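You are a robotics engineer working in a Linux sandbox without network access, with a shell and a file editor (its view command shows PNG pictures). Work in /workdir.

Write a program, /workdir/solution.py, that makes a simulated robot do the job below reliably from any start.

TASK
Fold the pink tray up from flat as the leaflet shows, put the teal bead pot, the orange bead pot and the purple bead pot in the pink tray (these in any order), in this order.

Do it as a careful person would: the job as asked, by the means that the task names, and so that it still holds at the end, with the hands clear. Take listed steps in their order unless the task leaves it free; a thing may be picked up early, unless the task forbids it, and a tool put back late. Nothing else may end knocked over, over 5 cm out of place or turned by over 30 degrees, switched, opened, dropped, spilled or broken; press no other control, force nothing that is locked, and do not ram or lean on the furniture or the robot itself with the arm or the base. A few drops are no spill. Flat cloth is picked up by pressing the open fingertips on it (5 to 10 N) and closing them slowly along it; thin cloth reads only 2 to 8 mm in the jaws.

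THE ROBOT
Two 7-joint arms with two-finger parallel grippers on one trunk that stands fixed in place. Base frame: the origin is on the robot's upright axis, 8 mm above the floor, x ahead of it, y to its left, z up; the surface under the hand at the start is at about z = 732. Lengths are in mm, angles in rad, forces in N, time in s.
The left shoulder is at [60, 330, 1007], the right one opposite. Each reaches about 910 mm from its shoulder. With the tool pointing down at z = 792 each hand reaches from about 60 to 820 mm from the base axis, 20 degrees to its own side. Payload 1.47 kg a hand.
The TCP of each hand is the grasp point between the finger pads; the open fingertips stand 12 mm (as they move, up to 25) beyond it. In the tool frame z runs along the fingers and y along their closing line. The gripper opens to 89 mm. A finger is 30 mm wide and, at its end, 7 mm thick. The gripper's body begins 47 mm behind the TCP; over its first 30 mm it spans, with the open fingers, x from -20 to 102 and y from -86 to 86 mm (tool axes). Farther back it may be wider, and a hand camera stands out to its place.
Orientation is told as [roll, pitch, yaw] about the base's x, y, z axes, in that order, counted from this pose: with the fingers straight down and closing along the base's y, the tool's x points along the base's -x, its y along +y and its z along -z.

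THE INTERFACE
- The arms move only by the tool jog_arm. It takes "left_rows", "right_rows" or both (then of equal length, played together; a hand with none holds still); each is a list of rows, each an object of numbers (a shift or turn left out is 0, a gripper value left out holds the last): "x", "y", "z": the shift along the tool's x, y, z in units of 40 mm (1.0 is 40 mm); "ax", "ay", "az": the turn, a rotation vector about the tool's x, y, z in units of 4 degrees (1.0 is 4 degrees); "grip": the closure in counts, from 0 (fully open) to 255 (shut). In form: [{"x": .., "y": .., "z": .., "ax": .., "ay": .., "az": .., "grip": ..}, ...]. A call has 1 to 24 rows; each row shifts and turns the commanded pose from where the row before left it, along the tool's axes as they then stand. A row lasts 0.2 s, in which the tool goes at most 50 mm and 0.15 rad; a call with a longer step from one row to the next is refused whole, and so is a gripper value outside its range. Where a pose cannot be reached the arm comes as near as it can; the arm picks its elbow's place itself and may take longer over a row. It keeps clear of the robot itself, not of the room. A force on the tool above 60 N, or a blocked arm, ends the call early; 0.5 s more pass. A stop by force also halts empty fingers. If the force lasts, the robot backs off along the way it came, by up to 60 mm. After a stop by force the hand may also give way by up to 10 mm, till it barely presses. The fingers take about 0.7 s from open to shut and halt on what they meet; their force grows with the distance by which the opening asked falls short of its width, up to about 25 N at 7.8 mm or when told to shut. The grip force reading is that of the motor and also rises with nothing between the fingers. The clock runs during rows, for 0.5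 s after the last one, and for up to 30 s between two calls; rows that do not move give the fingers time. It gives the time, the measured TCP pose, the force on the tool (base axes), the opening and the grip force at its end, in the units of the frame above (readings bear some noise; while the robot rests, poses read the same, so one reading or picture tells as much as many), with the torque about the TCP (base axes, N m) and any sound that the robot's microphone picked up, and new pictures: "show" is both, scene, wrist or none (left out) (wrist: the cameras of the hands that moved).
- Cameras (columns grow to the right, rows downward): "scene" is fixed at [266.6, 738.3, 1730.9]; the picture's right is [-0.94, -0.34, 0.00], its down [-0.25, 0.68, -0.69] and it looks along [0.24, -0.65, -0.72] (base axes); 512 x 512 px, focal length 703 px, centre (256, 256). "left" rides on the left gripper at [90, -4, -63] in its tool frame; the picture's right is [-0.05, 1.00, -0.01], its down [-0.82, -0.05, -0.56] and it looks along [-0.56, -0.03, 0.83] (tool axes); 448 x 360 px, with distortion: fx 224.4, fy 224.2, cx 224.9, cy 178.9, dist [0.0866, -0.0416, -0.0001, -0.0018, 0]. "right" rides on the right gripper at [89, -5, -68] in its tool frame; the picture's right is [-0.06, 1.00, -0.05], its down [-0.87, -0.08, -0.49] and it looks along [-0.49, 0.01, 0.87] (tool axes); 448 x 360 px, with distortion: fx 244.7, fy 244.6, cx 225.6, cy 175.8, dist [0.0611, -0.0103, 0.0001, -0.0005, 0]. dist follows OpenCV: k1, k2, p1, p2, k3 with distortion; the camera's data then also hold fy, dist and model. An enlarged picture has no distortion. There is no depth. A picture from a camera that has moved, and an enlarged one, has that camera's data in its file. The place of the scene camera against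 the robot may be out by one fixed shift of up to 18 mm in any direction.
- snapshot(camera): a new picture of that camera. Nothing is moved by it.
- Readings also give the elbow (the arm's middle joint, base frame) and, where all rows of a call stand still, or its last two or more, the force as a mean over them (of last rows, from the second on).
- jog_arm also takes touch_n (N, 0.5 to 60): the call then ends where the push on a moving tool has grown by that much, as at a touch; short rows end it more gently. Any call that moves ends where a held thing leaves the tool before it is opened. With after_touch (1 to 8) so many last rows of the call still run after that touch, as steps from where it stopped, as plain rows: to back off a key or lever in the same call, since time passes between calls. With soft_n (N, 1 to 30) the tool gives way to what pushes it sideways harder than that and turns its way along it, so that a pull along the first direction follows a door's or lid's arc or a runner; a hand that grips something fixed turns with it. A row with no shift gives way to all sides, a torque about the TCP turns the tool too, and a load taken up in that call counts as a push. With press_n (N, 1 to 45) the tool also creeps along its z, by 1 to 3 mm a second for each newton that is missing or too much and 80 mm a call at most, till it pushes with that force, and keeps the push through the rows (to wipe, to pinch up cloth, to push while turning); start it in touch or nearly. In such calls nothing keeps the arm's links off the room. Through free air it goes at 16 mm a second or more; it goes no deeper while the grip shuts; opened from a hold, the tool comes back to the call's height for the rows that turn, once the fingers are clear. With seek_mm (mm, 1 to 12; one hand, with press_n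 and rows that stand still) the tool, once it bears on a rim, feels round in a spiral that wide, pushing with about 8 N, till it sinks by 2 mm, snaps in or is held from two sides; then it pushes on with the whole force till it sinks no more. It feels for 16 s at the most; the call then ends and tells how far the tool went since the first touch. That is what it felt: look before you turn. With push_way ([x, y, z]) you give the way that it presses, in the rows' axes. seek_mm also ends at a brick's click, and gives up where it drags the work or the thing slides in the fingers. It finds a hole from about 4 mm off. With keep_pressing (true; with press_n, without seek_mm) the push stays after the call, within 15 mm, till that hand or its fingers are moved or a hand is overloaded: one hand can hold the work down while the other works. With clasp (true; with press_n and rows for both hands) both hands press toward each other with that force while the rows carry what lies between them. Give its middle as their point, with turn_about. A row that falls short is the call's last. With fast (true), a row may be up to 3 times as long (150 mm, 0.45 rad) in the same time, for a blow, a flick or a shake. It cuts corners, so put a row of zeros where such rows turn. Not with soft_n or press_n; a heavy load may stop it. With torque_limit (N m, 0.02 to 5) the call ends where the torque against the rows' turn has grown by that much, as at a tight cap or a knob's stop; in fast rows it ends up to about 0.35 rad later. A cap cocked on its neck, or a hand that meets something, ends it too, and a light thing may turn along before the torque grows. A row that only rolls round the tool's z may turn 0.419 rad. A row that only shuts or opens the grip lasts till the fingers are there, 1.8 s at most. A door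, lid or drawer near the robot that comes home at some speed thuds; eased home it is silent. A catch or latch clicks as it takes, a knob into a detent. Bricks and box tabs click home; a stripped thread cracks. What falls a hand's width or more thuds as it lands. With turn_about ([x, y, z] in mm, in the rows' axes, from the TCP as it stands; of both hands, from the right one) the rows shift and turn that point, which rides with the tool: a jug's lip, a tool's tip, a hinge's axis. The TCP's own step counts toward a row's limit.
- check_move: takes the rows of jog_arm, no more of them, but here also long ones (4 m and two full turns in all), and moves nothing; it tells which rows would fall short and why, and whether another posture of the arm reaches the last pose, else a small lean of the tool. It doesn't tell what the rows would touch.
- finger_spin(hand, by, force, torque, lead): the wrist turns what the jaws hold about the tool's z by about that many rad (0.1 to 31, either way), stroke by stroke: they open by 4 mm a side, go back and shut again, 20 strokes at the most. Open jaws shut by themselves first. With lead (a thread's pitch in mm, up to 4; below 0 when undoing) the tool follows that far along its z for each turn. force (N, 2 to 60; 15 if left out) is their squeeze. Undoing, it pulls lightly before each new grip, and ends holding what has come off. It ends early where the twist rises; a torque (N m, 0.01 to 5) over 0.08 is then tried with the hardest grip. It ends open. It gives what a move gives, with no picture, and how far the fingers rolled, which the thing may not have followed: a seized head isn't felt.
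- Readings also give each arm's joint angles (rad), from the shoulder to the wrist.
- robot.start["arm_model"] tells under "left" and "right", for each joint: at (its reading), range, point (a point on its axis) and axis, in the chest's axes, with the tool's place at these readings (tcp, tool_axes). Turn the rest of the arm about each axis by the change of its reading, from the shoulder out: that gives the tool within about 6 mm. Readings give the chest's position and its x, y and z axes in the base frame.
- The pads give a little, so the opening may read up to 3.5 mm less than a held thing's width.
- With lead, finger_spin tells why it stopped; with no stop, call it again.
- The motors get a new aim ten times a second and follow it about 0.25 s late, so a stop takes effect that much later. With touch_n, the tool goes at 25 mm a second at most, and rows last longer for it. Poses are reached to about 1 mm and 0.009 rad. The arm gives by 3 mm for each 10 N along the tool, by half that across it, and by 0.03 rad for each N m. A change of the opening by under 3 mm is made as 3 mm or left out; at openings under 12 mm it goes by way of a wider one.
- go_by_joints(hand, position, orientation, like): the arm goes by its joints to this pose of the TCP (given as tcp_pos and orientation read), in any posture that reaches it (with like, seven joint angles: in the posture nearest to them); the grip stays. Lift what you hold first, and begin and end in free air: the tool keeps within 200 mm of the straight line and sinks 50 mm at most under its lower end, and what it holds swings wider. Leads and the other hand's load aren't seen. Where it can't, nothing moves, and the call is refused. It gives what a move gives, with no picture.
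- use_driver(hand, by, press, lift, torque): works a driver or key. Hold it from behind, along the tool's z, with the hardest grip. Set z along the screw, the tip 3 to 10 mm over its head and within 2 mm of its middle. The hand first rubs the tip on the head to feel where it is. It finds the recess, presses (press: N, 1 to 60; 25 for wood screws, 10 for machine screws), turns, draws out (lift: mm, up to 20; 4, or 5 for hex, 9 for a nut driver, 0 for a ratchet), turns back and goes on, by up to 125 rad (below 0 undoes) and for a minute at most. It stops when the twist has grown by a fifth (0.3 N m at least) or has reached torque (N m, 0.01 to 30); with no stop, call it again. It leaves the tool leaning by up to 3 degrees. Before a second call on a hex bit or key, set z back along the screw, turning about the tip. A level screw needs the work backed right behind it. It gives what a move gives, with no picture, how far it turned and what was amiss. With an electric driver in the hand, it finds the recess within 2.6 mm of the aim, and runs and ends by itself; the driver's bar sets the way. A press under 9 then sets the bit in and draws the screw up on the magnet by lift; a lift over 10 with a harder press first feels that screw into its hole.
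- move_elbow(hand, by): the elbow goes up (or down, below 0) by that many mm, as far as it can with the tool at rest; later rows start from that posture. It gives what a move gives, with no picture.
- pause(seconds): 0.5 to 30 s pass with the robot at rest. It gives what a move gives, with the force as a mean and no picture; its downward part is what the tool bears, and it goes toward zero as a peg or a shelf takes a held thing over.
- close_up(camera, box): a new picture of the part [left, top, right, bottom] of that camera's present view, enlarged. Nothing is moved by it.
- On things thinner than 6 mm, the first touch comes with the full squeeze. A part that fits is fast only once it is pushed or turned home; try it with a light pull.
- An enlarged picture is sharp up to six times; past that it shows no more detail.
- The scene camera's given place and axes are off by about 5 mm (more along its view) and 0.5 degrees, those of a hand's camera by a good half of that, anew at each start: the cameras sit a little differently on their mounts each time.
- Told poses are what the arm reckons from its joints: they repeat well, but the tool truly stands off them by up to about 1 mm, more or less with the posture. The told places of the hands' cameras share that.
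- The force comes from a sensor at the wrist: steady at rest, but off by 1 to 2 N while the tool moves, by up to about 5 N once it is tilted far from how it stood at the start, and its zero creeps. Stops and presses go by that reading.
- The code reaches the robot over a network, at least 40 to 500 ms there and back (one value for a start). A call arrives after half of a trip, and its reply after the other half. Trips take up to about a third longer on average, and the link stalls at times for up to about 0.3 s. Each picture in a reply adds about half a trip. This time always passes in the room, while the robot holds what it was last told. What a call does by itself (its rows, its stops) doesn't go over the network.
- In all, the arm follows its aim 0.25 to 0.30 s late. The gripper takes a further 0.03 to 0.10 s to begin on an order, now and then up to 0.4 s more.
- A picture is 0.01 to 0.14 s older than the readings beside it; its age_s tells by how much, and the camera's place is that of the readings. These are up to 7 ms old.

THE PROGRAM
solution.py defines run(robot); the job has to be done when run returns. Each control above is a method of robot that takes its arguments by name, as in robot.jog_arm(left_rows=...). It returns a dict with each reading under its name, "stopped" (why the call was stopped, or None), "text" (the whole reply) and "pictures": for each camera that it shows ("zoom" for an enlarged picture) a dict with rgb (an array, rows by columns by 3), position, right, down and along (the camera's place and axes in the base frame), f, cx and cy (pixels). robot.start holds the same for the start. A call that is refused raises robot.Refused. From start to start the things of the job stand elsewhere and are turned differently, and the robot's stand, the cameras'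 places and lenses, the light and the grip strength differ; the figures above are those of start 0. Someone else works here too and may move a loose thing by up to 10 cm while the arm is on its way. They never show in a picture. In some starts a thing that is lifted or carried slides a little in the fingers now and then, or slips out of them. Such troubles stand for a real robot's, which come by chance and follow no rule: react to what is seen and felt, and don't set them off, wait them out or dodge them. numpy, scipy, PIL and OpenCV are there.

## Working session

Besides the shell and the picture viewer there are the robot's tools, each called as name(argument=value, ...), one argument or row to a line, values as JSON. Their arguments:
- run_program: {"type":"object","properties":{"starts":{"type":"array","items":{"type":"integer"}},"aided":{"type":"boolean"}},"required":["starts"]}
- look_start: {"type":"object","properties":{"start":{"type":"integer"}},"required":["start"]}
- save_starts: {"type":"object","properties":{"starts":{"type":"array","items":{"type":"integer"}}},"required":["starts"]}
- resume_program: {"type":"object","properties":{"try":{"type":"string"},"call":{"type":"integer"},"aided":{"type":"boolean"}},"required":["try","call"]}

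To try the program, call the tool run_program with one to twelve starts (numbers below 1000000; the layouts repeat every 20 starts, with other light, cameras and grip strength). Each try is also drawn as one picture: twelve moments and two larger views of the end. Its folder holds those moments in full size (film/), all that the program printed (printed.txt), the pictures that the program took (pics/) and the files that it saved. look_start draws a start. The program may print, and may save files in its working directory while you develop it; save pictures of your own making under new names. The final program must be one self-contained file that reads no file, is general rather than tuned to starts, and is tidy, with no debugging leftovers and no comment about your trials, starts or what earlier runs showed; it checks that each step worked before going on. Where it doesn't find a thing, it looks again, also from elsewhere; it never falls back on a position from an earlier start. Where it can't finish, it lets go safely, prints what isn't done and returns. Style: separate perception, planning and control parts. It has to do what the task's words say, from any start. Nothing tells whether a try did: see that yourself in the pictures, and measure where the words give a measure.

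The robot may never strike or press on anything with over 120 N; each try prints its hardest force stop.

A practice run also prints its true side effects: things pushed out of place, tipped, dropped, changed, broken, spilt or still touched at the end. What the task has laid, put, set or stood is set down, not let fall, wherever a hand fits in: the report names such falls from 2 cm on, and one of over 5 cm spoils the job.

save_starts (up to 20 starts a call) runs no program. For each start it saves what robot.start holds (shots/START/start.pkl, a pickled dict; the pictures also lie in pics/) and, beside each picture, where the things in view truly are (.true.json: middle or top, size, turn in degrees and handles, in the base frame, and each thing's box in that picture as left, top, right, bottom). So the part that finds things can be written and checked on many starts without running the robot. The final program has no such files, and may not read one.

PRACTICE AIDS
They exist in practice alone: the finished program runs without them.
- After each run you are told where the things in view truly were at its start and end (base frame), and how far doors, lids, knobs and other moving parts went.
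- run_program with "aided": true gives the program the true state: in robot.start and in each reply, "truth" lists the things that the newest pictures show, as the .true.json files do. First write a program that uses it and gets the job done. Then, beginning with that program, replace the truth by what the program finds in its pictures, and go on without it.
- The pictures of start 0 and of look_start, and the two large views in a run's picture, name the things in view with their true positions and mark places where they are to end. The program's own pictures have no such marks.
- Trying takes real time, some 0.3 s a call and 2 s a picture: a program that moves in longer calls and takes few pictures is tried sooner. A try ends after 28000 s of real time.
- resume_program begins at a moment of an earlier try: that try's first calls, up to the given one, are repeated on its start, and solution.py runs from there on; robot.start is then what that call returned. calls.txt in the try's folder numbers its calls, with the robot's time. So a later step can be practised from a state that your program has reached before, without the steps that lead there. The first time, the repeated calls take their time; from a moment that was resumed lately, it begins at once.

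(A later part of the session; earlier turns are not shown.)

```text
truly, parts that move: pink tray back wall turns from 90 (shut) to 0 (open) degrees: -0 at the start, -0 to 135.7 on the way, 90.7 at the end; pink tray right back ear turns from 90 (shut) to 0 (open) degrees: -0 at the start, -0.1 to 119.6 on the way, 89.5 at the end; pink tray right outer wall turns from 90 (shut) to 0 (open) degrees: 0 at the start, 0 to 90.6 on the way, 89.5 at the end; pink tray left back ear turns from 90 (shut) to 0 (open) degrees: 0 at the start, -0.1 to 122.3 on the way, 89.5 at the end; pink tray right wall top turns from 90 (shut) to 0 (open) degrees: -0 at the start, -0 to 103.3 on the way, 87.4 at the end; pink tray right inner wall turns from 90 (shut) to 0 (open) degrees: -0 at the start, -0 to 106 on the way, 93.1 at the end; pink tray left inner wall turns from 90 (shut) to 0 (open) degrees: -0 at the start, -0 to 106.8 on the way, 92 at the end; pink tray left outer wall turns from 90 (shut) to 0 (open) degrees: 0 at the start, 0 to 90.5 on the way, 89.5 at the end
The tray is folded and the three pots are in it.

start 2073: the program ran to its end; ended at 624 s after 372 calls; force stops 0; side effects: none; picture: runs/110_start2073/film.png
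truly, at the start (base frame, mm): pink tray middle [530.0, 107.0, 735.0], turned -106.0 degrees; bead pot middle [552.0, -315.0, 762.0], turned 52.0 degrees; pink tray inside top [533.0, 106.0, 736.0], turned -106.0 degrees; bead pot middle [511.0, -233.0, 762.0], turned -14.0 degrees; bead pot middle [470.0, -173.0, 762.0], turned -42.0 degrees; pink tray front wall middle [451.0, 130.0, 735.0], turned to -0.0 degrees (shut 90.0, open 0.0); pink tray right front ear middle [420.0, 16.0, 735.0], turned to -0.0 degrees (shut 90.0, open 0.0); pink tray right outer wall middle [496.0, -7.0, 735.0], turned to 0.0 degrees (shut 90.0, open 0.0); pink tray right wall top middle [489.0, -31.0, 735.0], turned to -0.0 degrees (shut 90.0, open 0.0); pink tray right inner wall middle [482.0, -55.0, 735.0], turned to -0.0 degrees (shut 90.0, open 0.0); pink tray back wall middle [608.0, 85.0, 735.0], turned to -0.0 degrees (shut 90.0, open 0.0); pot board middle [508.0, -239.0, 740.0], turned 27.0 degrees; pink tray left front ear middle [486.0, 244.0, 735.0], turned to -0.0 degrees (shut 90.0, open 0.0); pink tray right back ear middle [573.0, -29.0, 735.0], turned to -0.0 degrees (shut 90.0, open 0.0); pink tray left outer wall middle [563.0, 222.0, 735.0], turned to 0.0 degrees (shut 90.0, open 0.0); pink tray left wall top middle [570.0, 246.0, 735.0], turned to -0.0 degrees (shut 90.0, open 0.0)
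truly, at the end (base frame, mm): pink tray middle [478.0, 134.0, 735.0], turned -90.0 degrees; bead pot middle [474.0, 80.0, 753.0], turned 52.0 degrees; pink tray inside top [482.0, 134.0, 736.0], turned -90.0 degrees; bead pot middle [477.0, 136.0, 753.0], turned -13.0 degrees; bead pot middle [480.0, 190.0, 753.0], turned -42.0 degrees; pink tray right wall top middle [478.0, 41.0, 781.0], turned to 89.1 degrees (shut 90.0, open 0.0); pink tray left wall top middle [478.0, 228.0, 781.0], turned to 88.8 degrees (shut 90.0, open 0.0); pink tray right outer wall middle [478.0, 38.0, 758.0], turned to 89.4 degrees (shut 90.0, open 0.0); pink tray left outer wall middle [478.0, 230.0, 758.0], turned to 89.4 degrees (shut 90.0, open 0.0); pink tray right inner wall middle [478.0, 43.0, 759.0], turned to 91.5 degrees (shut 90.0, open 0.0); pink tray left inner wall middle [478.0, 226.0, 759.0], turned to 91.7 degrees (shut 90.0, open 0.0); pink tray right front ear middle [445.0, 41.0, 757.0], turned to 89.5 degrees (shut 90.0, open 0.0); pink tray left front ear middle [445.0, 228.0, 757.0], turned to 89.5 degrees (shut 90.0, open 0.0); pink tray right back ear middle [512.0, 41.0, 757.0], turned to 89.5 degrees (shut 90.0, open 0.0); pink tray left back ear middle [512.0, 228.0, 757.0], turned to 89.5 degrees (shut 90.0, open 0.0); pink tray front wall middle [420.0, 134.0, 758.0], turned to 89.3 degrees (shut 90.0, open 0.0)
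truly, parts that move: pink tray front wall turns from 90 (shut) to 0 (open) degrees: -0 at the start, -0 to 135.2 on the way, 89.3 at the end; pink tray right front ear turns from 90 (shut) to 0 (open) degrees: -0 at the start, -0.1 to 120.9 on the way, 89.5 at the end; pink tray right outer wall turns from 90 (shut) to 0 (open) degrees: 0 at the start, 0 to 90.6 on the way, 89.4 at the end; pink tray right wall top turns from 90 (shut) to 0 (open) degrees: -0 at the start, -0 to 100.6 on the way, 89.1 at the end; pink tray right inner wall turns from 90 (shut) to 0 (open) degrees: -0 at the start, -0 to 94.2 on the way, 91.5 at the end; pink tray back wall turns from 90 (shut) to 0 (open) degrees: -0 at the start, -0 to 135.7 on the way, 89.3 at the end; pink tray left front ear turns from 90 (shut) to 0 (open) degrees: -0 at the start, -0.2 to 119.6 on the way, 89.5 at the end; pink tray right back ear turns from 90 (shut) to 0 (open) degrees: -0 at the start, -0.1 to 122 on the way, 89.5 at the end
The tray is folded and the three pots are in it.

start 2094: the program ran to its end; ended at 627 s after 374 calls; force stops 0; side effects: none; picture: runs/110_start2094/film.png
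truly, at the start (base frame, mm): pink tray middle [515.0, 107.0, 744.0], turned 109.0 degrees; bead pot middle [390.0, -143.0, 774.0], turned -138.0 degrees; pink tray inside top [511.0, 106.0, 745.0], turned 109.0 degrees; bead pot middle [468.0, -178.0, 774.0], turned -88.0 degrees; bead pot middle [550.0, -210.0, 774.0], turned -148.0 degrees; pink tray right outer wall middle [476.0, 219.0, 744.0], turned to 0.0 degrees (shut 90.0, open 0.0); pink tray right wall top middle [468.0, 243.0, 744.0], turned to -0.0 degrees (shut 90.0, open 0.0); bottle of distilled water middle [634.0, -355.0, 839.0], turned -100.0 degrees; pot board middle [471.0, -170.0, 750.0], turned -114.0 degrees; pink tray right front ear middle [552.0, 245.0, 744.0], turned to -0.0 degrees (shut 90.0, open 0.0); pink tray right back ear middle [400.0, 193.0, 744.0], turned to -0.0 degrees (shut 90.0, open 0.0); pink tray right inner wall middle [460.0, 267.0, 744.0], turned to -0.0 degrees (shut 90.0, open 0.0); pink tray front wall middle [592.0, 134.0, 744.0], turned to -0.0 degrees (shut 90.0, open 0.0); pink tray back wall middle [438.0, 80.0, 744.0], turned to -0.0 degrees (shut 90.0, open 0.0); pink tray left outer wall middle [554.0, -5.0, 744.0], turned to 0.0 degrees (shut 90.0, open 0.0); pink tray left front ear middle [629.0, 21.0, 744.0], turned to -0.0 degrees (shut 90.0, open 0.0)
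truly, at the end (base frame, mm): pink tray middle [479.0, 151.0, 744.0], turned 90.0 degrees; bead pot middle [478.0, 206.0, 764.0], turned -154.0 degrees; pink tray inside top [475.0, 151.0, 745.0], turned 90.0 degrees; bead pot middle [481.0, 151.0, 764.0], turned -88.0 degrees; bead pot middle [480.0, 98.0, 764.0], turned -149.0 degrees; pink tray right wall top middle [479.0, 245.0, 791.0], turned to 87.6 degrees (shut 90.0, open 0.0); pink tray left wall top middle [479.0, 57.0, 791.0], turned to 88.3 degrees (shut 90.0, open 0.0); pink tray right outer wall middle [479.0, 247.0, 768.0], turned to 89.5 degrees (shut 90.0, open 0.0); pink tray left outer wall middle [479.0, 55.0, 768.0], turned to 89.5 degrees (shut 90.0, open 0.0); pink tray right inner wall middle [479.0, 242.0, 768.0], turned to 92.9 degrees (shut 90.0, open 0.0); pink tray left inner wall middle [479.0, 60.0, 768.0], turned to 92.2 degrees (shut 90.0, open 0.0); pink tray right front ear middle [513.0, 244.0, 766.0], turned to 89.5 degrees (shut 90.0, open 0.0); pink tray left front ear middle [512.0, 57.0, 766.0], turned to 89.5 degrees (shut 90.0, open 0.0); pink tray left back ear middle [446.0, 58.0, 766.0], turned to 89.5 degrees (shut 90.0, open 0.0); pink tray right back ear middle [447.0, 245.0, 766.0], turned to 89.5 degrees (shut 90.0, open 0.0); pink tray front wall middle [538.0, 151.0, 768.0], turned to 89.9 degrees (shut 90.0, open 0.0)
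truly, parts that move: pink tray right outer wall turns from 90 (shut) to 0 (open) degrees: 0 at the start, 0 to 90.6 on the way, 89.5 at the end; pink tray right wall top turns from 90 (shut) to 0 (open) degrees: -0 at the start, -0 to 103.7 on the way, 87.6 at the end; pink tray right front ear turns from 90 (shut) to 0 (open) degrees: -0 at the start, -0.2 to 122.9 on the way, 89.5 at the end; pink tray right back ear turns from 90 (shut) to 0 (open) degrees: -0 at the start, -0.2 to 120.8 on the way, 89.5 at the end; pink tray right inner wall turns from 90 (shut) to 0 (open) degrees: -0 at the start, -0 to 105.9 on the way, 92.9 at the end; pink tray front wall turns from 90 (shut) to 0 (open) degrees: -0 at the start, -0 to 136.5 on the way, 89.9 at the end; pink tray back wall turns from 90 (shut) to 0 (open) degrees: -0 at the start, -0 to 135.8 on the way, 90.7 at the end; pink tray left outer wall turns from 90 (shut) to 0 (open) degrees: 0 at the start, 0 to 90.6 on the way, 89.5 at the end
The tray is folded and the three pots are in it.

start 2115: the program ran to its end; ended at 619 s after 375 calls; force stops 0; side effects: none; picture: runs/110_start2115/film.png
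truly, at the start (base frame, mm): pink tray middle [478.0, 137.0, 734.0], turned -155.0 degrees; bead pot middle [428.0, -146.0, 764.0], turned 132.0 degrees; pink tray inside top [480.0, 134.0, 735.0], turned -155.0 degrees; bead pot middle [508.0, -124.0, 764.0], turned -163.0 degrees; bead pot middle [585.0, -83.0, 764.0], turned 0.0 degrees; glue bottle middle [510.0, -292.0, 821.0], turned 88.0 degrees; pot board middle [500.0, -119.0, 740.0], turned -72.0 degrees; bottle of distilled water middle [655.0, -220.0, 829.0], turned 67.0 degrees; pink tray right back ear middle [405.0, 14.0, 734.0], turned to 0.0 degrees (shut 90.0, open 0.0); pink tray front wall middle [444.0, 211.0, 734.0], turned to -0.0 degrees (shut 90.0, open 0.0); pink tray right front ear middle [337.0, 159.0, 734.0], turned to -0.0 degrees (shut 90.0, open 0.0); pink tray right outer wall middle [371.0, 87.0, 734.0], turned to 0.0 degrees (shut 90.0, open 0.0); pink tray left front ear middle [552.0, 260.0, 734.0], turned to -0.0 degrees (shut 90.0, open 0.0); pink tray right wall top middle [348.0, 76.0, 734.0], turned to -0.0 degrees (shut 90.0, open 0.0); pink tray right inner wall middle [325.0, 65.0, 734.0], turned to -0.0 degrees (shut 90.0, open 0.0); pink tray back wall middle [513.0, 64.0, 734.0], turned to -0.0 degrees (shut 90.0, open 0.0)
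truly, at the end (base frame, mm): pink tray middle [455.0, 163.0, 734.0], turned -92.0 degrees; bead pot middle [452.0, 107.0, 753.0], turned 130.0 degrees; pink tray inside top [459.0, 163.0, 735.0], turned -92.0 degrees; bead pot middle [454.0, 160.0, 753.0], turned 180.0 degrees; bead pot middle [458.0, 215.0, 753.0], turned -3.0 degrees; pink tray left wall top middle [459.0, 257.0, 781.0], turned to 87.8 degrees (shut 90.0, open 0.0); pink tray right wall top middle [451.0, 70.0, 781.0], turned to 88.3 degrees (shut 90.0, open 0.0); pink tray left outer wall middle [459.0, 259.0, 758.0], turned to 89.4 degrees (shut 90.0, open 0.0); pink tray left inner wall middle [459.0, 255.0, 758.0], turned to 92.7 degrees (shut 90.0, open 0.0); pink tray right outer wall middle [451.0, 67.0, 758.0], turned to 89.4 degrees (shut 90.0, open 0.0); pink tray right inner wall middle [451.0, 72.0, 758.0], turned to 92.2 degrees (shut 90.0, open 0.0); pink tray left front ear middle [425.0, 258.0, 756.0], turned to 89.5 degrees (shut 90.0, open 0.0); pink tray left back ear middle [492.0, 256.0, 756.0], turned to 89.5 degrees (shut 90.0, open 0.0); pink tray right front ear middle [418.0, 71.0, 756.0], turned to 89.5 degrees (shut 90.0, open 0.0); pink tray right back ear middle [485.0, 69.0, 756.0], turned to 89.5 degrees (shut 90.0, open 0.0); pink tray front wall middle [396.0, 166.0, 758.0], turned to 89.3 degrees (shut 90.0, open 0.0)
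truly, parts that move: pink tray right back ear turns from 90 (shut) to 0 (open) degrees: 0 at the start, -0.1 to 121.3 on the way, 89.5 at the end; pink tray front wall turns from 90 (shut) to 0 (open) degrees: -0 at the start, -0 to 135.6 on the way, 89.3 at the end; pink tray right front ear turns from 90 (shut) to 0 (open) degrees: -0 at the start, -0 to 120.4 on the way, 89.5 at the end; pink tray right outer wall turns from 90 (shut) to 0 (open) degrees: 0 at the start, 0 to 90.6 on the way, 89.4 at the end; pink tray left front ear turns from 90 (shut) to 0 (open) degrees: -0 at the start, -0 to 119.6 on the way, 89.5 at the end; pink tray right wall top turns from 90 (shut) to 0 (open) degrees: -0 at the start, -0 to 100.4 on the way, 88.3 at the end; pink tray right inner wall turns from 90 (shut) to 0 (open) degrees: -0 at the start, -0 to 104.6 on the way, 92.2 at the end; pink tray back wall turns from 90 (shut) to 0 (open) degrees: -0 at the start, -0 to 136.4 on the way, 89.3 at the end
The tray is folded and the three pots are in it.

start 2136: the program ran to its end; ended at 679 s after 410 calls; force stops 0; side effects: none; picture: runs/110_start2136/film.png
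truly, at the start (base frame, mm): pink tray middle [614.0, 22.0, 741.0], turned -115.0 degrees; bead pot middle [545.0, -324.0, 769.0], turned -20.0 degrees; pink tray inside top [618.0, 20.0, 742.0], turned -115.0 degrees; bead pot middle [523.0, -244.0, 770.0], turned 79.0 degrees; bead pot middle [531.0, -166.0, 771.0], turned -35.0 degrees; pot board middle [536.0, -242.0, 747.0], turned 4.0 degrees; pink tray front wall middle [540.0, 56.0, 741.0], turned to -0.0 degrees (shut 90.0, open 0.0); pink tray right front ear middle [492.0, -53.0, 741.0], turned to -0.0 degrees (shut 90.0, open 0.0); pink tray right inner wall middle [544.0, -132.0, 741.0], turned to 0.1 degrees (shut 90.0, open 0.0); pink tray left front ear middle [591.0, 163.0, 741.0], turned to 0.0 degrees (shut 90.0, open 0.0); pink tray right outer wall middle [565.0, -86.0, 741.0], turned to -0.1 degrees (shut 90.0, open 0.0); pink tray right wall top middle [554.0, -109.0, 741.0], turned to -0.1 degrees (shut 90.0, open 0.0); pink tray left outer wall middle [664.0, 130.0, 741.0], turned to 0.1 degrees (shut 90.0, open 0.0); pink tray right back ear middle [637.0, -120.0, 741.0], turned to -0.0 degrees (shut 90.0, open 0.0); pink tray left wall top middle [675.0, 153.0, 741.0], turned to -0.0 degrees (shut 90.0, open 0.0); bottle of distilled water middle [754.0, -440.0, 836.0], turned 56.0 degrees
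truly, at the end (base frame, mm): pink tray middle [507.0, 119.0, 741.0], turned -88.0 degrees; bead pot middle [508.0, 65.0, 759.0], turned -15.0 degrees; pink tray inside top [511.0, 120.0, 742.0], turned -88.0 degrees; bead pot middle [506.0, 119.0, 759.0], turned 84.0 degrees; bead pot middle [504.0, 173.0, 759.0], turned -30.0 degrees; pink tray left wall top middle [503.0, 213.0, 787.0], turned to 87.9 degrees (shut 90.0, open 0.0); pink tray right wall top middle [510.0, 26.0, 787.0], turned to 88.1 degrees (shut 90.0, open 0.0); pink tray left outer wall middle [503.0, 215.0, 764.0], turned to 89.5 degrees (shut 90.0, open 0.0); pink tray right outer wall middle [510.0, 24.0, 764.0], turned to 89.5 degrees (shut 90.0, open 0.0); pink tray left inner wall middle [503.0, 211.0, 765.0], turned to 92.6 degrees (shut 90.0, open 0.0); pink tray right inner wall middle [510.0, 28.0, 765.0], turned to 92.4 degrees (shut 90.0, open 0.0); pink tray left front ear middle [470.0, 212.0, 762.0], turned to 89.5 degrees (shut 90.0, open 0.0); pink tray left back ear middle [537.0, 214.0, 763.0], turned to 89.5 degrees (shut 90.0, open 0.0); pink tray right back ear middle [543.0, 27.0, 763.0], turned to 89.5 degrees (shut 90.0, open 0.0); pink tray right front ear middle [477.0, 25.0, 762.0], turned to 89.5 degrees (shut 90.0, open 0.0); pink tray front wall middle [448.0, 117.0, 764.0], turned to 90.7 degrees (shut 90.0, open 0.0)
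truly, parts that move: pink tray front wall turns from 90 (shut) to 0 (open) degrees: -0 at the start, -0 to 135.6 on the way, 90.7 at the end; pink tray right front ear turns from 90 (shut) to 0 (open) degrees: -0 at the start, -0.1 to 118.1 on the way, 89.5 at the end; pink tray right inner wall turns from 90 (shut) to 0 (open) degrees: 0.1 at the start, 0 to 106.8 on the way, 92.4 at the end; pink tray left front ear turns from 90 (shut) to 0 (open) degrees: 0 at the start, -0.2 to 120.9 on the way, 89.5 at the end; pink tray right outer wall turns from 90 (shut) to 0 (open) degrees: -0.1 at the start, -0.1 to 90.5 on the way, 89.5 at the end; pink tray right wall top turns from 90 (shut) to 0 (open) degrees: -0.1 at the start, -0.1 to 96 on the way, 88.1 at the end; pink tray left outer wall turns from 90 (shut) to 0 (open) degrees: 0.1 at the start, -0 to 90.6 on the way, 89.5 at the end; pink tray right back ear turns from 90 (shut) to 0 (open) degrees: -0 at the start, -0.3 to 118.6 on the way, 89.5 at the end
The tray is folded and the three pots are in it.

start 2157: the program ran to its end; ended at 689 s after 377 calls; force stops 0; side effects: none; picture: runs/110_start2157/film.png
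truly, at the start (base frame, mm): pink tray middle [453.0, 103.0, 749.0], turned -117.0 degrees; bead pot middle [568.0, -278.0, 778.0], turned -58.0 degrees; pink tray inside top [457.0, 101.0, 750.0], turned -117.0 degrees; bead pot middle [512.0, -238.0, 778.0], turned 17.0 degrees; bead pot middle [449.0, -166.0, 778.0], turned -163.0 degrees; glue bottle middle [494.0, -417.0, 836.0], turned 107.0 degrees; pink tray front wall middle [380.0, 140.0, 749.0], turned to -0.0 degrees (shut 90.0, open 0.0); pink tray left outer wall middle [507.0, 209.0, 749.0], turned to 0.0 degrees (shut 90.0, open 0.0); pink tray left front ear middle [435.0, 245.0, 749.0], turned to -0.0 degrees (shut 90.0, open 0.0); pot board middle [510.0, -231.0, 754.0], turned 48.0 degrees; pink tray left wall top middle [518.0, 232.0, 749.0], turned to -0.0 degrees (shut 90.0, open 0.0); pink tray back wall middle [526.0, 66.0, 749.0], turned to -0.0 degrees (shut 90.0, open 0.0); pink tray left inner wall middle [529.0, 254.0, 749.0], turned to -0.0 degrees (shut 90.0, open 0.0); pink tray left back ear middle [578.0, 173.0, 749.0], turned to 0.0 degrees (shut 90.0, open 0.0); pink tray right outer wall middle [400.0, -3.0, 749.0], turned to 0.0 degrees (shut 90.0, open 0.0); pink tray right front ear middle [328.0, 33.0, 749.0], turned to -0.0 degrees (shut 90.0, open 0.0)
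truly, at the end (base frame, mm): pink tray middle [435.0, 130.0, 749.0], turned -90.0 degrees; bead pot middle [437.0, 76.0, 768.0], turned -58.0 degrees; pink tray inside top [439.0, 130.0, 750.0], turned -90.0 degrees; bead pot middle [435.0, 128.0, 768.0], turned -12.0 degrees; bead pot middle [433.0, 184.0, 768.0], turned -163.0 degrees; pink tray right wall top middle [435.0, 36.0, 795.0], turned to 88.3 degrees (shut 90.0, open 0.0); pink tray left wall top middle [435.0, 224.0, 796.0], turned to 87.7 degrees (shut 90.0, open 0.0); pink tray right outer wall middle [435.0, 34.0, 773.0], turned to 89.5 degrees (shut 90.0, open 0.0); pink tray right inner wall middle [435.0, 39.0, 773.0], turned to 92.3 degrees (shut 90.0, open 0.0); pink tray left outer wall middle [435.0, 226.0, 773.0], turned to 89.5 degrees (shut 90.0, open 0.0); pink tray left inner wall middle [435.0, 221.0, 773.0], turned to 92.8 degrees (shut 90.0, open 0.0); pink tray right back ear middle [468.0, 36.0, 771.0], turned to 89.5 degrees (shut 90.0, open 0.0); pink tray right front ear middle [402.0, 36.0, 771.0], turned to 89.5 degrees (shut 90.0, open 0.0); pink tray left front ear middle [402.0, 224.0, 771.0], turned to 89.5 degrees (shut 90.0, open 0.0); pink tray left back ear middle [468.0, 224.0, 771.0], turned to 89.5 degrees (shut 90.0, open 0.0); pink tray front wall middle [377.0, 130.0, 772.0], turned to 90.6 degrees (shut 90.0, open 0.0)
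truly, parts that move: pink tray front wall turns from 90 (shut) to 0 (open) degrees: -0 at the start, -0 to 135.6 on the way, 90.6 at the end; pink tray left outer wall turns from 90 (shut) to 0 (open) degrees: 0 at the start, 0 to 90.6 on the way, 89.5 at the end; pink tray left front ear turns from 90 (shut) to 0 (open) degrees: -0 at the start, -0.3 to 120.3 on the way, 89.5 at the end; pink tray left wall top turns from 90 (shut) to 0 (open) degrees: -0 at the start, -0 to 102 on the way, 87.7 at the end; pink tray back wall turns from 90 (shut) to 0 (open) degrees: -0 at the start, -0 to 136.2 on the way, 90.1 at the end; pink tray left inner wall turns from 90 (shut) to 0 (open) degrees: -0 at the start, -0 to 105.7 on the way, 92.8 at the end; pink tray left back ear turns from 90 (shut) to 0 (open) degrees: 0 at the start, -0.4 to 120.1 on the way, 89.5 at the end; pink tray right outer wall turns from 90 (shut) to 0 (open) degrees: 0 at the start, 0 to 90.5 on the way, 89.5 at the end
The tray is folded and the three pots are in it.

start 2178: the program ran to its end; ended at 672 s after 404 calls; force stops 0; side effects: none; picture: runs/110_start2178/film.png
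truly, at the start (base frame, mm): pink tray middle [473.0, 53.0, 737.0], turned 112.0 degrees; bead pot middle [297.0, -184.0, 764.0], turned -74.0 degrees; pink tray inside top [469.0, 51.0, 738.0], turned 112.0 degrees; bead pot middle [390.0, -173.0, 764.0], turned 0.0 degrees; bead pot middle [468.0, -189.0, 764.0], turned 10.0 degrees; pink tray right outer wall middle [427.0, 163.0, 737.0], turned to 0.0 degrees (shut 90.0, open 0.0); pink tray right wall top middle [418.0, 186.0, 737.0], turned to -0.0 degrees (shut 90.0, open 0.0); pink tray back wall middle [397.0, 22.0, 737.0], turned to -0.0 degrees (shut 90.0, open 0.0); pink tray front wall middle [548.0, 84.0, 737.0], turned to -0.0 degrees (shut 90.0, open 0.0); pink tray right back ear middle [353.0, 132.0, 737.0], turned to -0.0 degrees (shut 90.0, open 0.0); pink tray right front ear middle [501.0, 193.0, 737.0], turned to -0.0 degrees (shut 90.0, open 0.0); pink tray right inner wall middle [408.0, 209.0, 737.0], turned to -0.0 degrees (shut 90.0, open 0.0); pink tray left outer wall middle [518.0, -57.0, 737.0], turned to 0.0 degrees (shut 90.0, open 0.0); gift tray leaflet middle [703.0, 184.0, 868.0], turned -89.0 degrees; pink tray left back ear middle [444.0, -88.0, 737.0], turned to 0.0 degrees (shut 90.0, open 0.0); pink tray left front ear middle [592.0, -27.0, 737.0], turned to -0.0 degrees (shut 90.0, open 0.0)
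truly, at the end (base frame, mm): pink tray middle [420.0, 115.0, 737.0], turned 91.0 degrees; bead pot middle [420.0, 115.0, 755.0], turned -73.0 degrees; pink tray inside top [416.0, 115.0, 738.0], turned 91.0 degrees; bead pot middle [418.0, 168.0, 755.0], turned -29.0 degrees; bead pot middle [423.0, 60.0, 755.0], turned 11.0 degrees; pink tray left wall top middle [422.0, 21.0, 783.0], turned to 88.0 degrees (shut 90.0, open 0.0); pink tray right wall top middle [418.0, 209.0, 783.0], turned to 88.0 degrees (shut 90.0, open 0.0); pink tray left outer wall middle [422.0, 19.0, 760.0], turned to 89.5 degrees (shut 90.0, open 0.0); pink tray right outer wall middle [418.0, 211.0, 760.0], turned to 89.4 degrees (shut 90.0, open 0.0); pink tray left inner wall middle [422.0, 24.0, 760.0], turned to 92.5 degrees (shut 90.0, open 0.0); pink tray right inner wall middle [418.0, 206.0, 760.0], turned to 92.5 degrees (shut 90.0, open 0.0); pink tray left back ear middle [388.0, 21.0, 758.0], turned to 89.5 degrees (shut 90.0, open 0.0); pink tray right back ear middle [385.0, 208.0, 758.0], turned to 89.5 degrees (shut 90.0, open 0.0); pink tray left front ear middle [455.0, 22.0, 758.0], turned to 89.5 degrees (shut 90.0, open 0.0); pink tray right front ear middle [451.0, 209.0, 758.0], turned to 89.5 degrees (shut 90.0, open 0.0); pink tray front wall middle [478.0, 116.0, 760.0], turned to 90.4 degrees (shut 90.0, open 0.0)
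truly, parts that move: pink tray right outer wall turns from 90 (shut) to 0 (open) degrees: 0 at the start, 0 to 90.6 on the way, 89.4 at the end; pink tray right wall top turns from 90 (shut) to 0 (open) degrees: -0 at the start, -0 to 102.4 on the way, 88 at the end; pink tray back wall turns from 90 (shut) to 0 (open) degrees: -0 at the start, -0 to 135.6 on the way, 89.4 at the end; pink tray front wall turns from 90 (shut) to 0 (open) degrees: -0 at the start, -0 to 136.1 on the way, 90.4 at the end; pink tray right back ear turns from 90 (shut) to 0 (open) degrees: -0 at the start, -0.1 to 120.9 on the way, 89.5 at the end; pink tray right front ear turns from 90 (shut) to 0 (open) degrees: -0 at the start, -0.3 to 118.6 on the way, 89.5 at the end; pink tray right inner wall turns from 90 (shut) to 0 (open) degrees: -0 at the start, -0 to 104.9 on the way, 92.5 at the end; pink tray left outer wall turns from 90 (shut) to 0 (open) degrees: 0 at the start, 0 to 90.6 on the way, 89.5 at the end
The tray is folded and the three pots are in it.

start 2199: the program ran to its end; ended at 656 s after 380 calls; force stops 0; side effects: none; picture: runs/110_start2199/film.png
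truly, at the start (base frame, mm): pink tray middle [566.0, 123.0, 748.0], turned -67.0 degrees; bead pot middle [467.0, -221.0, 779.0], turned -77.0 degrees; pink tray inside top [570.0, 125.0, 749.0], turned -67.0 degrees; bead pot middle [468.0, -125.0, 779.0], turned 110.0 degrees; bead pot middle [465.0, -52.0, 779.0], turned -130.0 degrees; pink tray left front ear middle [447.0, 202.0, 748.0], turned to -0.0 degrees (shut 90.0, open 0.0); pink tray left outer wall middle [520.0, 233.0, 748.0], turned to 0.0 degrees (shut 90.0, open 0.0); pink tray left wall top middle [510.0, 256.0, 748.0], turned to -0.0 degrees (shut 90.0, open 0.0); pink tray left inner wall middle [501.0, 279.0, 748.0], turned to -0.0 degrees (shut 90.0, open 0.0); pink tray front wall middle [491.0, 91.0, 748.0], turned to -0.0 degrees (shut 90.0, open 0.0); pink tray left back ear middle [594.0, 264.0, 748.0], turned to 0.0 degrees (shut 90.0, open 0.0); pot board middle [467.0, -139.0, 754.0], turned 4.0 degrees; bottle of distilled water middle [453.0, -412.0, 843.0], turned 151.0 degrees; pink tray back wall middle [642.0, 155.0, 748.0], turned to -0.0 degrees (shut 90.0, open 0.0); spray bottle middle [601.0, -382.0, 882.0], turned -170.0 degrees; pink tray right front ear middle [539.0, -17.0, 748.0], turned to -0.0 degrees (shut 90.0, open 0.0)
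truly, at the end (base frame, mm): pink tray middle [476.0, 149.0, 748.0], turned -88.0 degrees; bead pot middle [476.0, 95.0, 768.0], turned -76.0 degrees; pink tray inside top [480.0, 149.0, 749.0], turned -88.0 degrees; bead pot middle [475.0, 149.0, 768.0], turned 112.0 degrees; bead pot middle [475.0, 203.0, 768.0], turned -128.0 degrees; pink tray right wall top middle [479.0, 56.0, 794.0], turned to 88.4 degrees (shut 90.0, open 0.0); pink tray left wall top middle [473.0, 243.0, 794.0], turned to 87.6 degrees (shut 90.0, open 0.0); pink tray right outer wall middle [479.0, 53.0, 771.0], turned to 89.5 degrees (shut 90.0, open 0.0); pink tray right inner wall middle [479.0, 58.0, 772.0], turned to 92.2 degrees (shut 90.0, open 0.0); pink tray left outer wall middle [473.0, 245.0, 771.0], turned to 89.4 degrees (shut 90.0, open 0.0); pink tray left inner wall middle [473.0, 240.0, 772.0], turned to 92.2 degrees (shut 90.0, open 0.0); pink tray right back ear middle [512.0, 57.0, 770.0], turned to 89.5 degrees (shut 90.0, open 0.0); pink tray right front ear middle [446.0, 55.0, 769.0], turned to 89.5 degrees (shut 90.0, open 0.0); pink tray left back ear middle [506.0, 244.0, 770.0], turned to 89.5 degrees (shut 90.0, open 0.0); pink tray left front ear middle [440.0, 242.0, 769.0], turned to 89.5 degrees (shut 90.0, open 0.0); pink tray front wall middle [418.0, 148.0, 771.0], turned to 90.7 degrees (shut 90.0, open 0.0)
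truly, parts that move: pink tray left front ear turns from 90 (shut) to 0 (open) degrees: -0 at the start, -0.2 to 118.1 on the way, 89.5 at the end; pink tray left outer wall turns from 90 (shut) to 0 (open) degrees: 0 at the start, 0 to 90.6 on the way, 89.4 at the end; pink tray left wall top turns from 90 (shut) to 0 (open) degrees: -0 at the start, -0 to 102.3 on the way, 87.6 at the end; pink tray left inner wall turns from 90 (shut) to 0 (open) degrees: -0 at the start, -0 to 95.5 on the way, 92.2 at the end; pink tray front wall turns from 90 (shut) to 0 (open) degrees: -0 at the start, -0 to 135.5 on the way, 90.7 at the end; pink tray left back ear turns from 90 (shut) to 0 (open) degrees: 0 at the start, -0.2 to 117.8 on the way, 89.5 at the end; pink tray back wall turns from 90 (shut) to 0 (open) degrees: -0 at the start, -0 to 136.2 on the way, 89.3 at the end; pink tray right front ear turns from 90 (shut) to 0 (open) degrees: -0 at the start, -0.1 to 117.5 on the way, 89.5 at the end
The tray is folded and the three pots are in it.
```

```bash
cd /workdir; for d in runs/110_*; do echo "$d: $(cat $d/printed.txt | head -3)"; done
```

```text
runs/110_start2010: The tray is folded and the three pots are in it.
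runs/110_start2031: The tray is folded and the three pots are in it.
runs/110_start2052: The tray is folded and the three pots are in it.
runs/110_start2073: The tray is folded and the three pots are in it.
runs/110_start2094: The tray is folded and the three pots are in it.
runs/110_start2115: The tray is folded and the three pots are in it.
runs/110_start2136: The tray is folded and the three pots are in it.
runs/110_start2157: The tray is folded and the three pots are in it.
runs/110_start2178: The tray is folded and the three pots are in it.
runs/110_start2199: The tray is folded and the three pots are in it.
```

run_program(
  starts=[2200,2221,2242,2263,2284,2305,2326,2347,2368,2389],
)

```text
start 2200: the program ran to its end; ended at 664 s after 379 calls; force stops 0; side effects: none; picture: runs/111_start2200/film.png
truly, at the start (base frame, mm): pink tray middle [575.0, 68.0, 732.0], turned 65.0 degrees; bead pot middle [626.0, -194.0, 762.0], turned -170.0 degrees; pink tray inside top [572.0, 70.0, 733.0], turned 65.0 degrees; bead pot middle [591.0, -268.0, 762.0], turned 69.0 degrees; bead pot middle [529.0, -314.0, 762.0], turned -66.0 degrees; pink tray back wall middle [501.0, 102.0, 732.0], turned to -0.0 degrees (shut 90.0, open 0.0); pink tray left back ear middle [453.0, -7.0, 732.0], turned to 0.0 degrees (shut 90.0, open 0.0); pot board middle [582.0, -260.0, 737.0], turned 144.0 degrees; pink tray right back ear middle [552.0, 209.0, 732.0], turned to -0.0 degrees (shut 90.0, open 0.0); pink tray left outer wall middle [526.0, -40.0, 732.0], turned to 0.0 degrees (shut 90.0, open 0.0); pink tray left wall top middle [515.0, -63.0, 732.0], turned to -0.0 degrees (shut 90.0, open 0.0); pink tray right outer wall middle [625.0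, 176.0, 732.0], turned to 0.0 degrees (shut 90.0, open 0.0); pink tray left inner wall middle [505.0, -86.0, 732.0], turned to -0.0 degrees (shut 90.0, open 0.0); pink tray front wall middle [650.0, 34.0, 732.0], turned to -0.0 degrees (shut 90.0, open 0.0); pink tray right wall top middle [636.0, 199.0, 732.0], turned to -0.0 degrees (shut 90.0, open 0.0); spray bottle middle [656.0, -493.0, 866.0], turned -91.0 degrees
truly, at the end (base frame, mm): pink tray middle [474.0, 101.0, 732.0], turned 90.0 degrees; bead pot middle [473.0, 155.0, 752.0], turned -170.0 degrees; pink tray inside top [470.0, 101.0, 733.0], turned 90.0 degrees; bead pot middle [473.0, 100.0, 752.0], turned 85.0 degrees; bead pot middle [473.0, 46.0, 752.0], turned -66.0 degrees; pink tray right wall top middle [474.0, 195.0, 779.0], turned to 87.7 degrees (shut 90.0, open 0.0); pink tray left wall top middle [473.0, 8.0, 779.0], turned to 88.6 degrees (shut 90.0, open 0.0); pink tray right outer wall middle [474.0, 197.0, 756.0], turned to 89.5 degrees (shut 90.0, open 0.0); pink tray right inner wall middle [474.0, 193.0, 756.0], turned to 92.7 degrees (shut 90.0, open 0.0); pink tray left outer wall middle [473.0, 5.0, 756.0], turned to 89.5 degrees (shut 90.0, open 0.0); pink tray left inner wall middle [473.0, 10.0, 756.0], turned to 91.9 degrees (shut 90.0, open 0.0); pink tray right back ear middle [441.0, 195.0, 754.0], turned to 89.5 degrees (shut 90.0, open 0.0); pink tray right front ear middle [507.0, 195.0, 754.0], turned to 89.5 degrees (shut 90.0, open 0.0); pink tray left front ear middle [506.0, 8.0, 754.0], turned to 89.5 degrees (shut 90.0, open 0.0); pink tray left back ear middle [441.0, 8.0, 754.0], turned to 89.5 degrees (shut 90.0, open 0.0); pink tray back wall middle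 [415.0, 102.0, 756.0], turned to 90.7 degrees (shut 90.0, open 0.0)
truly, parts that move: pink tray back wall turns from 90 (shut) to 0 (open) degrees: -0 at the start, -0 to 135.4 on the way, 90.7 at the end; pink tray left back ear turns from 90 (shut) to 0 (open) degrees: 0 at the start, -0.1 to 121.9 on the way, 89.5 at the end; pink tray right back ear turns from 90 (shut) to 0 (open) degrees: -0 at the start, -0.1 to 119.7 on the way, 89.5 at the end; pink tray left outer wall turns from 90 (shut) to 0 (open) degrees: 0 at the start, 0 to 90.6 on the way, 89.5 at the end; pink tray left wall top turns from 90 (shut) to 0 (open) degrees: -0 at the start, -0 to 97.6 on the way, 88.6 at the end; pink tray right outer wall turns from 90 (shut) to 0 (open) degrees: 0 at the start, 0 to 90.6 on the way, 89.5 at the end; pink tray left inner wall turns from 90 (shut) to 0 (open) degrees: -0 at the start, -0 to 106.2 on the way, 91.9 at the end; pink tray front wall turns from 90 (shut) to 0 (open) degrees: -0 at the start, -0 to 136.3 on the way, 90.3 at the end
The tray is folded and the three pots are in it.

start 2221: the program ran to its end; ended at 772 s after 431 calls; force stops 0; side effects: none; picture: runs/111_start2221/film.png
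truly, at the start (base frame, mm): pink tray middle [429.0, 90.0, 742.0], turned -109.0 degrees; bead pot middle [452.0, -106.0, 771.0], turned 94.0 degrees; pink tray inside top [433.0, 89.0, 743.0], turned -109.0 degrees; bead pot middle [434.0, -187.0, 771.0], turned 171.0 degrees; bead pot middle [454.0, -258.0, 770.0], turned -139.0 degrees; pot board middle [448.0, -185.0, 748.0], turned -177.0 degrees; pink tray left outer wall middle [469.0, 202.0, 742.0], turned to -0.0 degrees (shut 90.0, open 0.0); pink tray left front ear middle [393.0, 229.0, 742.0], turned to -0.0 degrees (shut 90.0, open 0.0); pink tray left wall top middle [477.0, 226.0, 742.0], turned to 0.0 degrees (shut 90.0, open 0.0); pink tray front wall middle [352.0, 117.0, 742.0], turned to -0.0 degrees (shut 90.0, open 0.0); pink tray left inner wall middle [485.0, 249.0, 742.0], turned to 0.0 degrees (shut 90.0, open 0.0); pink tray left back ear middle [544.0, 175.0, 742.0], turned to 0.0 degrees (shut 90.0, open 0.0); pink tray back wall middle [506.0, 63.0, 742.0], turned to -0.0 degrees (shut 90.0, open 0.0); gift tray leaflet middle [671.0, 170.0, 874.0], turned -95.0 degrees; wire jig plate middle [654.0, -205.0, 749.0], turned -38.0 degrees; pink tray right outer wall middle [389.0, -22.0, 742.0], turned to -0.1 degrees (shut 90.0, open 0.0)
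truly, at the end (base frame, mm): pink tray middle [384.0, 176.0, 742.0], turned -91.0 degrees; bead pot middle [387.0, 231.0, 759.0], turned 93.0 degrees; pink tray inside top [388.0, 176.0, 743.0], turned -91.0 degrees; bead pot middle [385.0, 177.0, 759.0], turned 169.0 degrees; bead pot middle [385.0, 122.0, 759.0], turned -140.0 degrees; pink tray right wall top middle [383.0, 83.0, 788.0], turned to 88.5 degrees (shut 90.0, open 0.0); pink tray left wall top middle [386.0, 270.0, 788.0], turned to 88.5 degrees (shut 90.0, open 0.0); pink tray right outer wall middle [383.0, 80.0, 765.0], turned to 89.5 degrees (shut 90.0, open 0.0); pink tray right inner wall middle [383.0, 85.0, 766.0], turned to 92.0 degrees (shut 90.0, open 0.0); pink tray left outer wall middle [386.0, 272.0, 765.0], turned to 89.4 degrees (shut 90.0, open 0.0); pink tray left inner wall middle [386.0, 268.0, 766.0], turned to 92.0 degrees (shut 90.0, open 0.0); pink tray right front ear middle [349.0, 83.0, 764.0], turned to 89.5 degrees (shut 90.0, open 0.0); pink tray right back ear middle [416.0, 82.0, 763.0], turned to 89.5 degrees (shut 90.0, open 0.0); pink tray left back ear middle [419.0, 269.0, 763.0], turned to 89.5 degrees (shut 90.0, open 0.0); pink tray left front ear middle [353.0, 271.0, 764.0], turned to 89.5 degrees (shut 90.0, open 0.0); pink tray back wall middle [443.0, 175.0, 765.0], turned to 90.5 degrees (shut 90.0, open 0.0)
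truly, parts that move: pink tray left outer wall turns from 90 (shut) to 0 (open) degrees: -0 at the start, -0 to 90.6 on the way, 89.4 at the end; pink tray left front ear turns from 90 (shut) to 0 (open) degrees: -0 at the start, -0.2 to 119 on the way, 89.5 at the end; pink tray left wall top turns from 90 (shut) to 0 (open) degrees: 0 at the start, 0 to 98.6 on the way, 88.5 at the end; pink tray front wall turns from 90 (shut) to 0 (open) degrees: -0 at the start, -0 to 136.1 on the way, 89.3 at the end; pink tray left inner wall turns from 90 (shut) to 0 (open) degrees: 0 at the start, 0 to 104.4 on the way, 92 at the end; pink tray left back ear turns from 90 (shut) to 0 (open) degrees: 0 at the start, -0.2 to 119.5 on the way, 89.5 at the end; pink tray back wall turns from 90 (shut) to 0 (open) degrees: -0 at the start, -0 to 136.1 on the way, 90.5 at the end; pink tray right outer wall turns from 90 (shut) to 0 (open) degrees: -0.1 at the start, -0.1 to 90.5 on the way, 89.5 at the end
The tray is folded and the three pots are in it.

start 2242: the program ran to its end; ended at 712 s after 375 calls; force stops 0; side effects: none; picture: runs/111_start2242/film.png
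truly, at the start (base frame, mm): pink tray middle [557.0, 156.0, 750.0], turned 160.0 degrees; bead pot middle [685.0, -247.0, 777.0], turned -78.0 degrees; pink tray inside top [556.0, 153.0, 751.0], turned 160.0 degrees; bead pot middle [595.0, -190.0, 777.0], turned -43.0 degrees; bead pot middle [525.0, -144.0, 777.0], turned -179.0 degrees; pink tray right wall top middle [422.0, 206.0, 750.0], turned to -0.0 degrees (shut 90.0, open 0.0); pink tray right outer wall middle [446.0, 197.0, 750.0], turned to 0.0 degrees (shut 90.0, open 0.0); pink tray right inner wall middle [398.0, 215.0, 750.0], turned to -0.0 degrees (shut 90.0, open 0.0); pink tray right back ear middle [418.0, 122.0, 750.0], turned to -0.0 degrees (shut 90.0, open 0.0); pot board middle [601.0, -194.0, 754.0], turned 66.0 degrees; bottle of distilled water middle [519.0, -413.0, 844.0], turned 41.0 degrees; pink tray right front ear middle [473.0, 272.0, 750.0], turned to -0.0 degrees (shut 90.0, open 0.0); pink tray back wall middle [529.0, 80.0, 750.0], turned to -0.0 degrees (shut 90.0, open 0.0); pink tray front wall middle [585.0, 233.0, 750.0], turned to -0.0 degrees (shut 90.0, open 0.0); pink tray left outer wall middle [669.0, 116.0, 750.0], turned to 0.0 degrees (shut 90.0, open 0.0); pink tray left back ear middle [641.0, 40.0, 750.0], turned to 0.0 degrees (shut 90.0, open 0.0)
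truly, at the end (base frame, mm): pink tray middle [473.0, 137.0, 750.0], turned 91.0 degrees; bead pot middle [476.0, 86.0, 767.0], turned -77.0 degrees; pink tray inside top [469.0, 137.0, 751.0], turned 91.0 degrees; bead pot middle [473.0, 138.0, 767.0], turned -42.0 degrees; bead pot middle [474.0, 194.0, 767.0], turned -178.0 degrees; pink tray left wall top middle [474.0, 43.0, 796.0], turned to 88.2 degrees (shut 90.0, open 0.0); pink tray right wall top middle [472.0, 231.0, 796.0], turned to 88.9 degrees (shut 90.0, open 0.0); pink tray left outer wall middle [474.0, 41.0, 773.0], turned to 89.5 degrees (shut 90.0, open 0.0); pink tray left inner wall middle [474.0, 46.0, 773.0], turned to 92.3 degrees (shut 90.0, open 0.0); pink tray right outer wall middle [472.0, 233.0, 773.0], turned to 89.4 degrees (shut 90.0, open 0.0); pink tray right inner wall middle [472.0, 228.0, 773.0], turned to 91.6 degrees (shut 90.0, open 0.0); pink tray left front ear middle [507.0, 44.0, 771.0], turned to 89.5 degrees (shut 90.0, open 0.0); pink tray left back ear middle [441.0, 43.0, 771.0], turned to 89.5 degrees (shut 90.0, open 0.0); pink tray right front ear middle [505.0, 231.0, 771.0], turned to 89.5 degrees (shut 90.0, open 0.0); pink tray right back ear middle [439.0, 230.0, 771.0], turned to 89.5 degrees (shut 90.0, open 0.0); pink tray back wall middle [415.0, 137.0, 773.0], turned to 90.7 degrees (shut 90.0, open 0.0)
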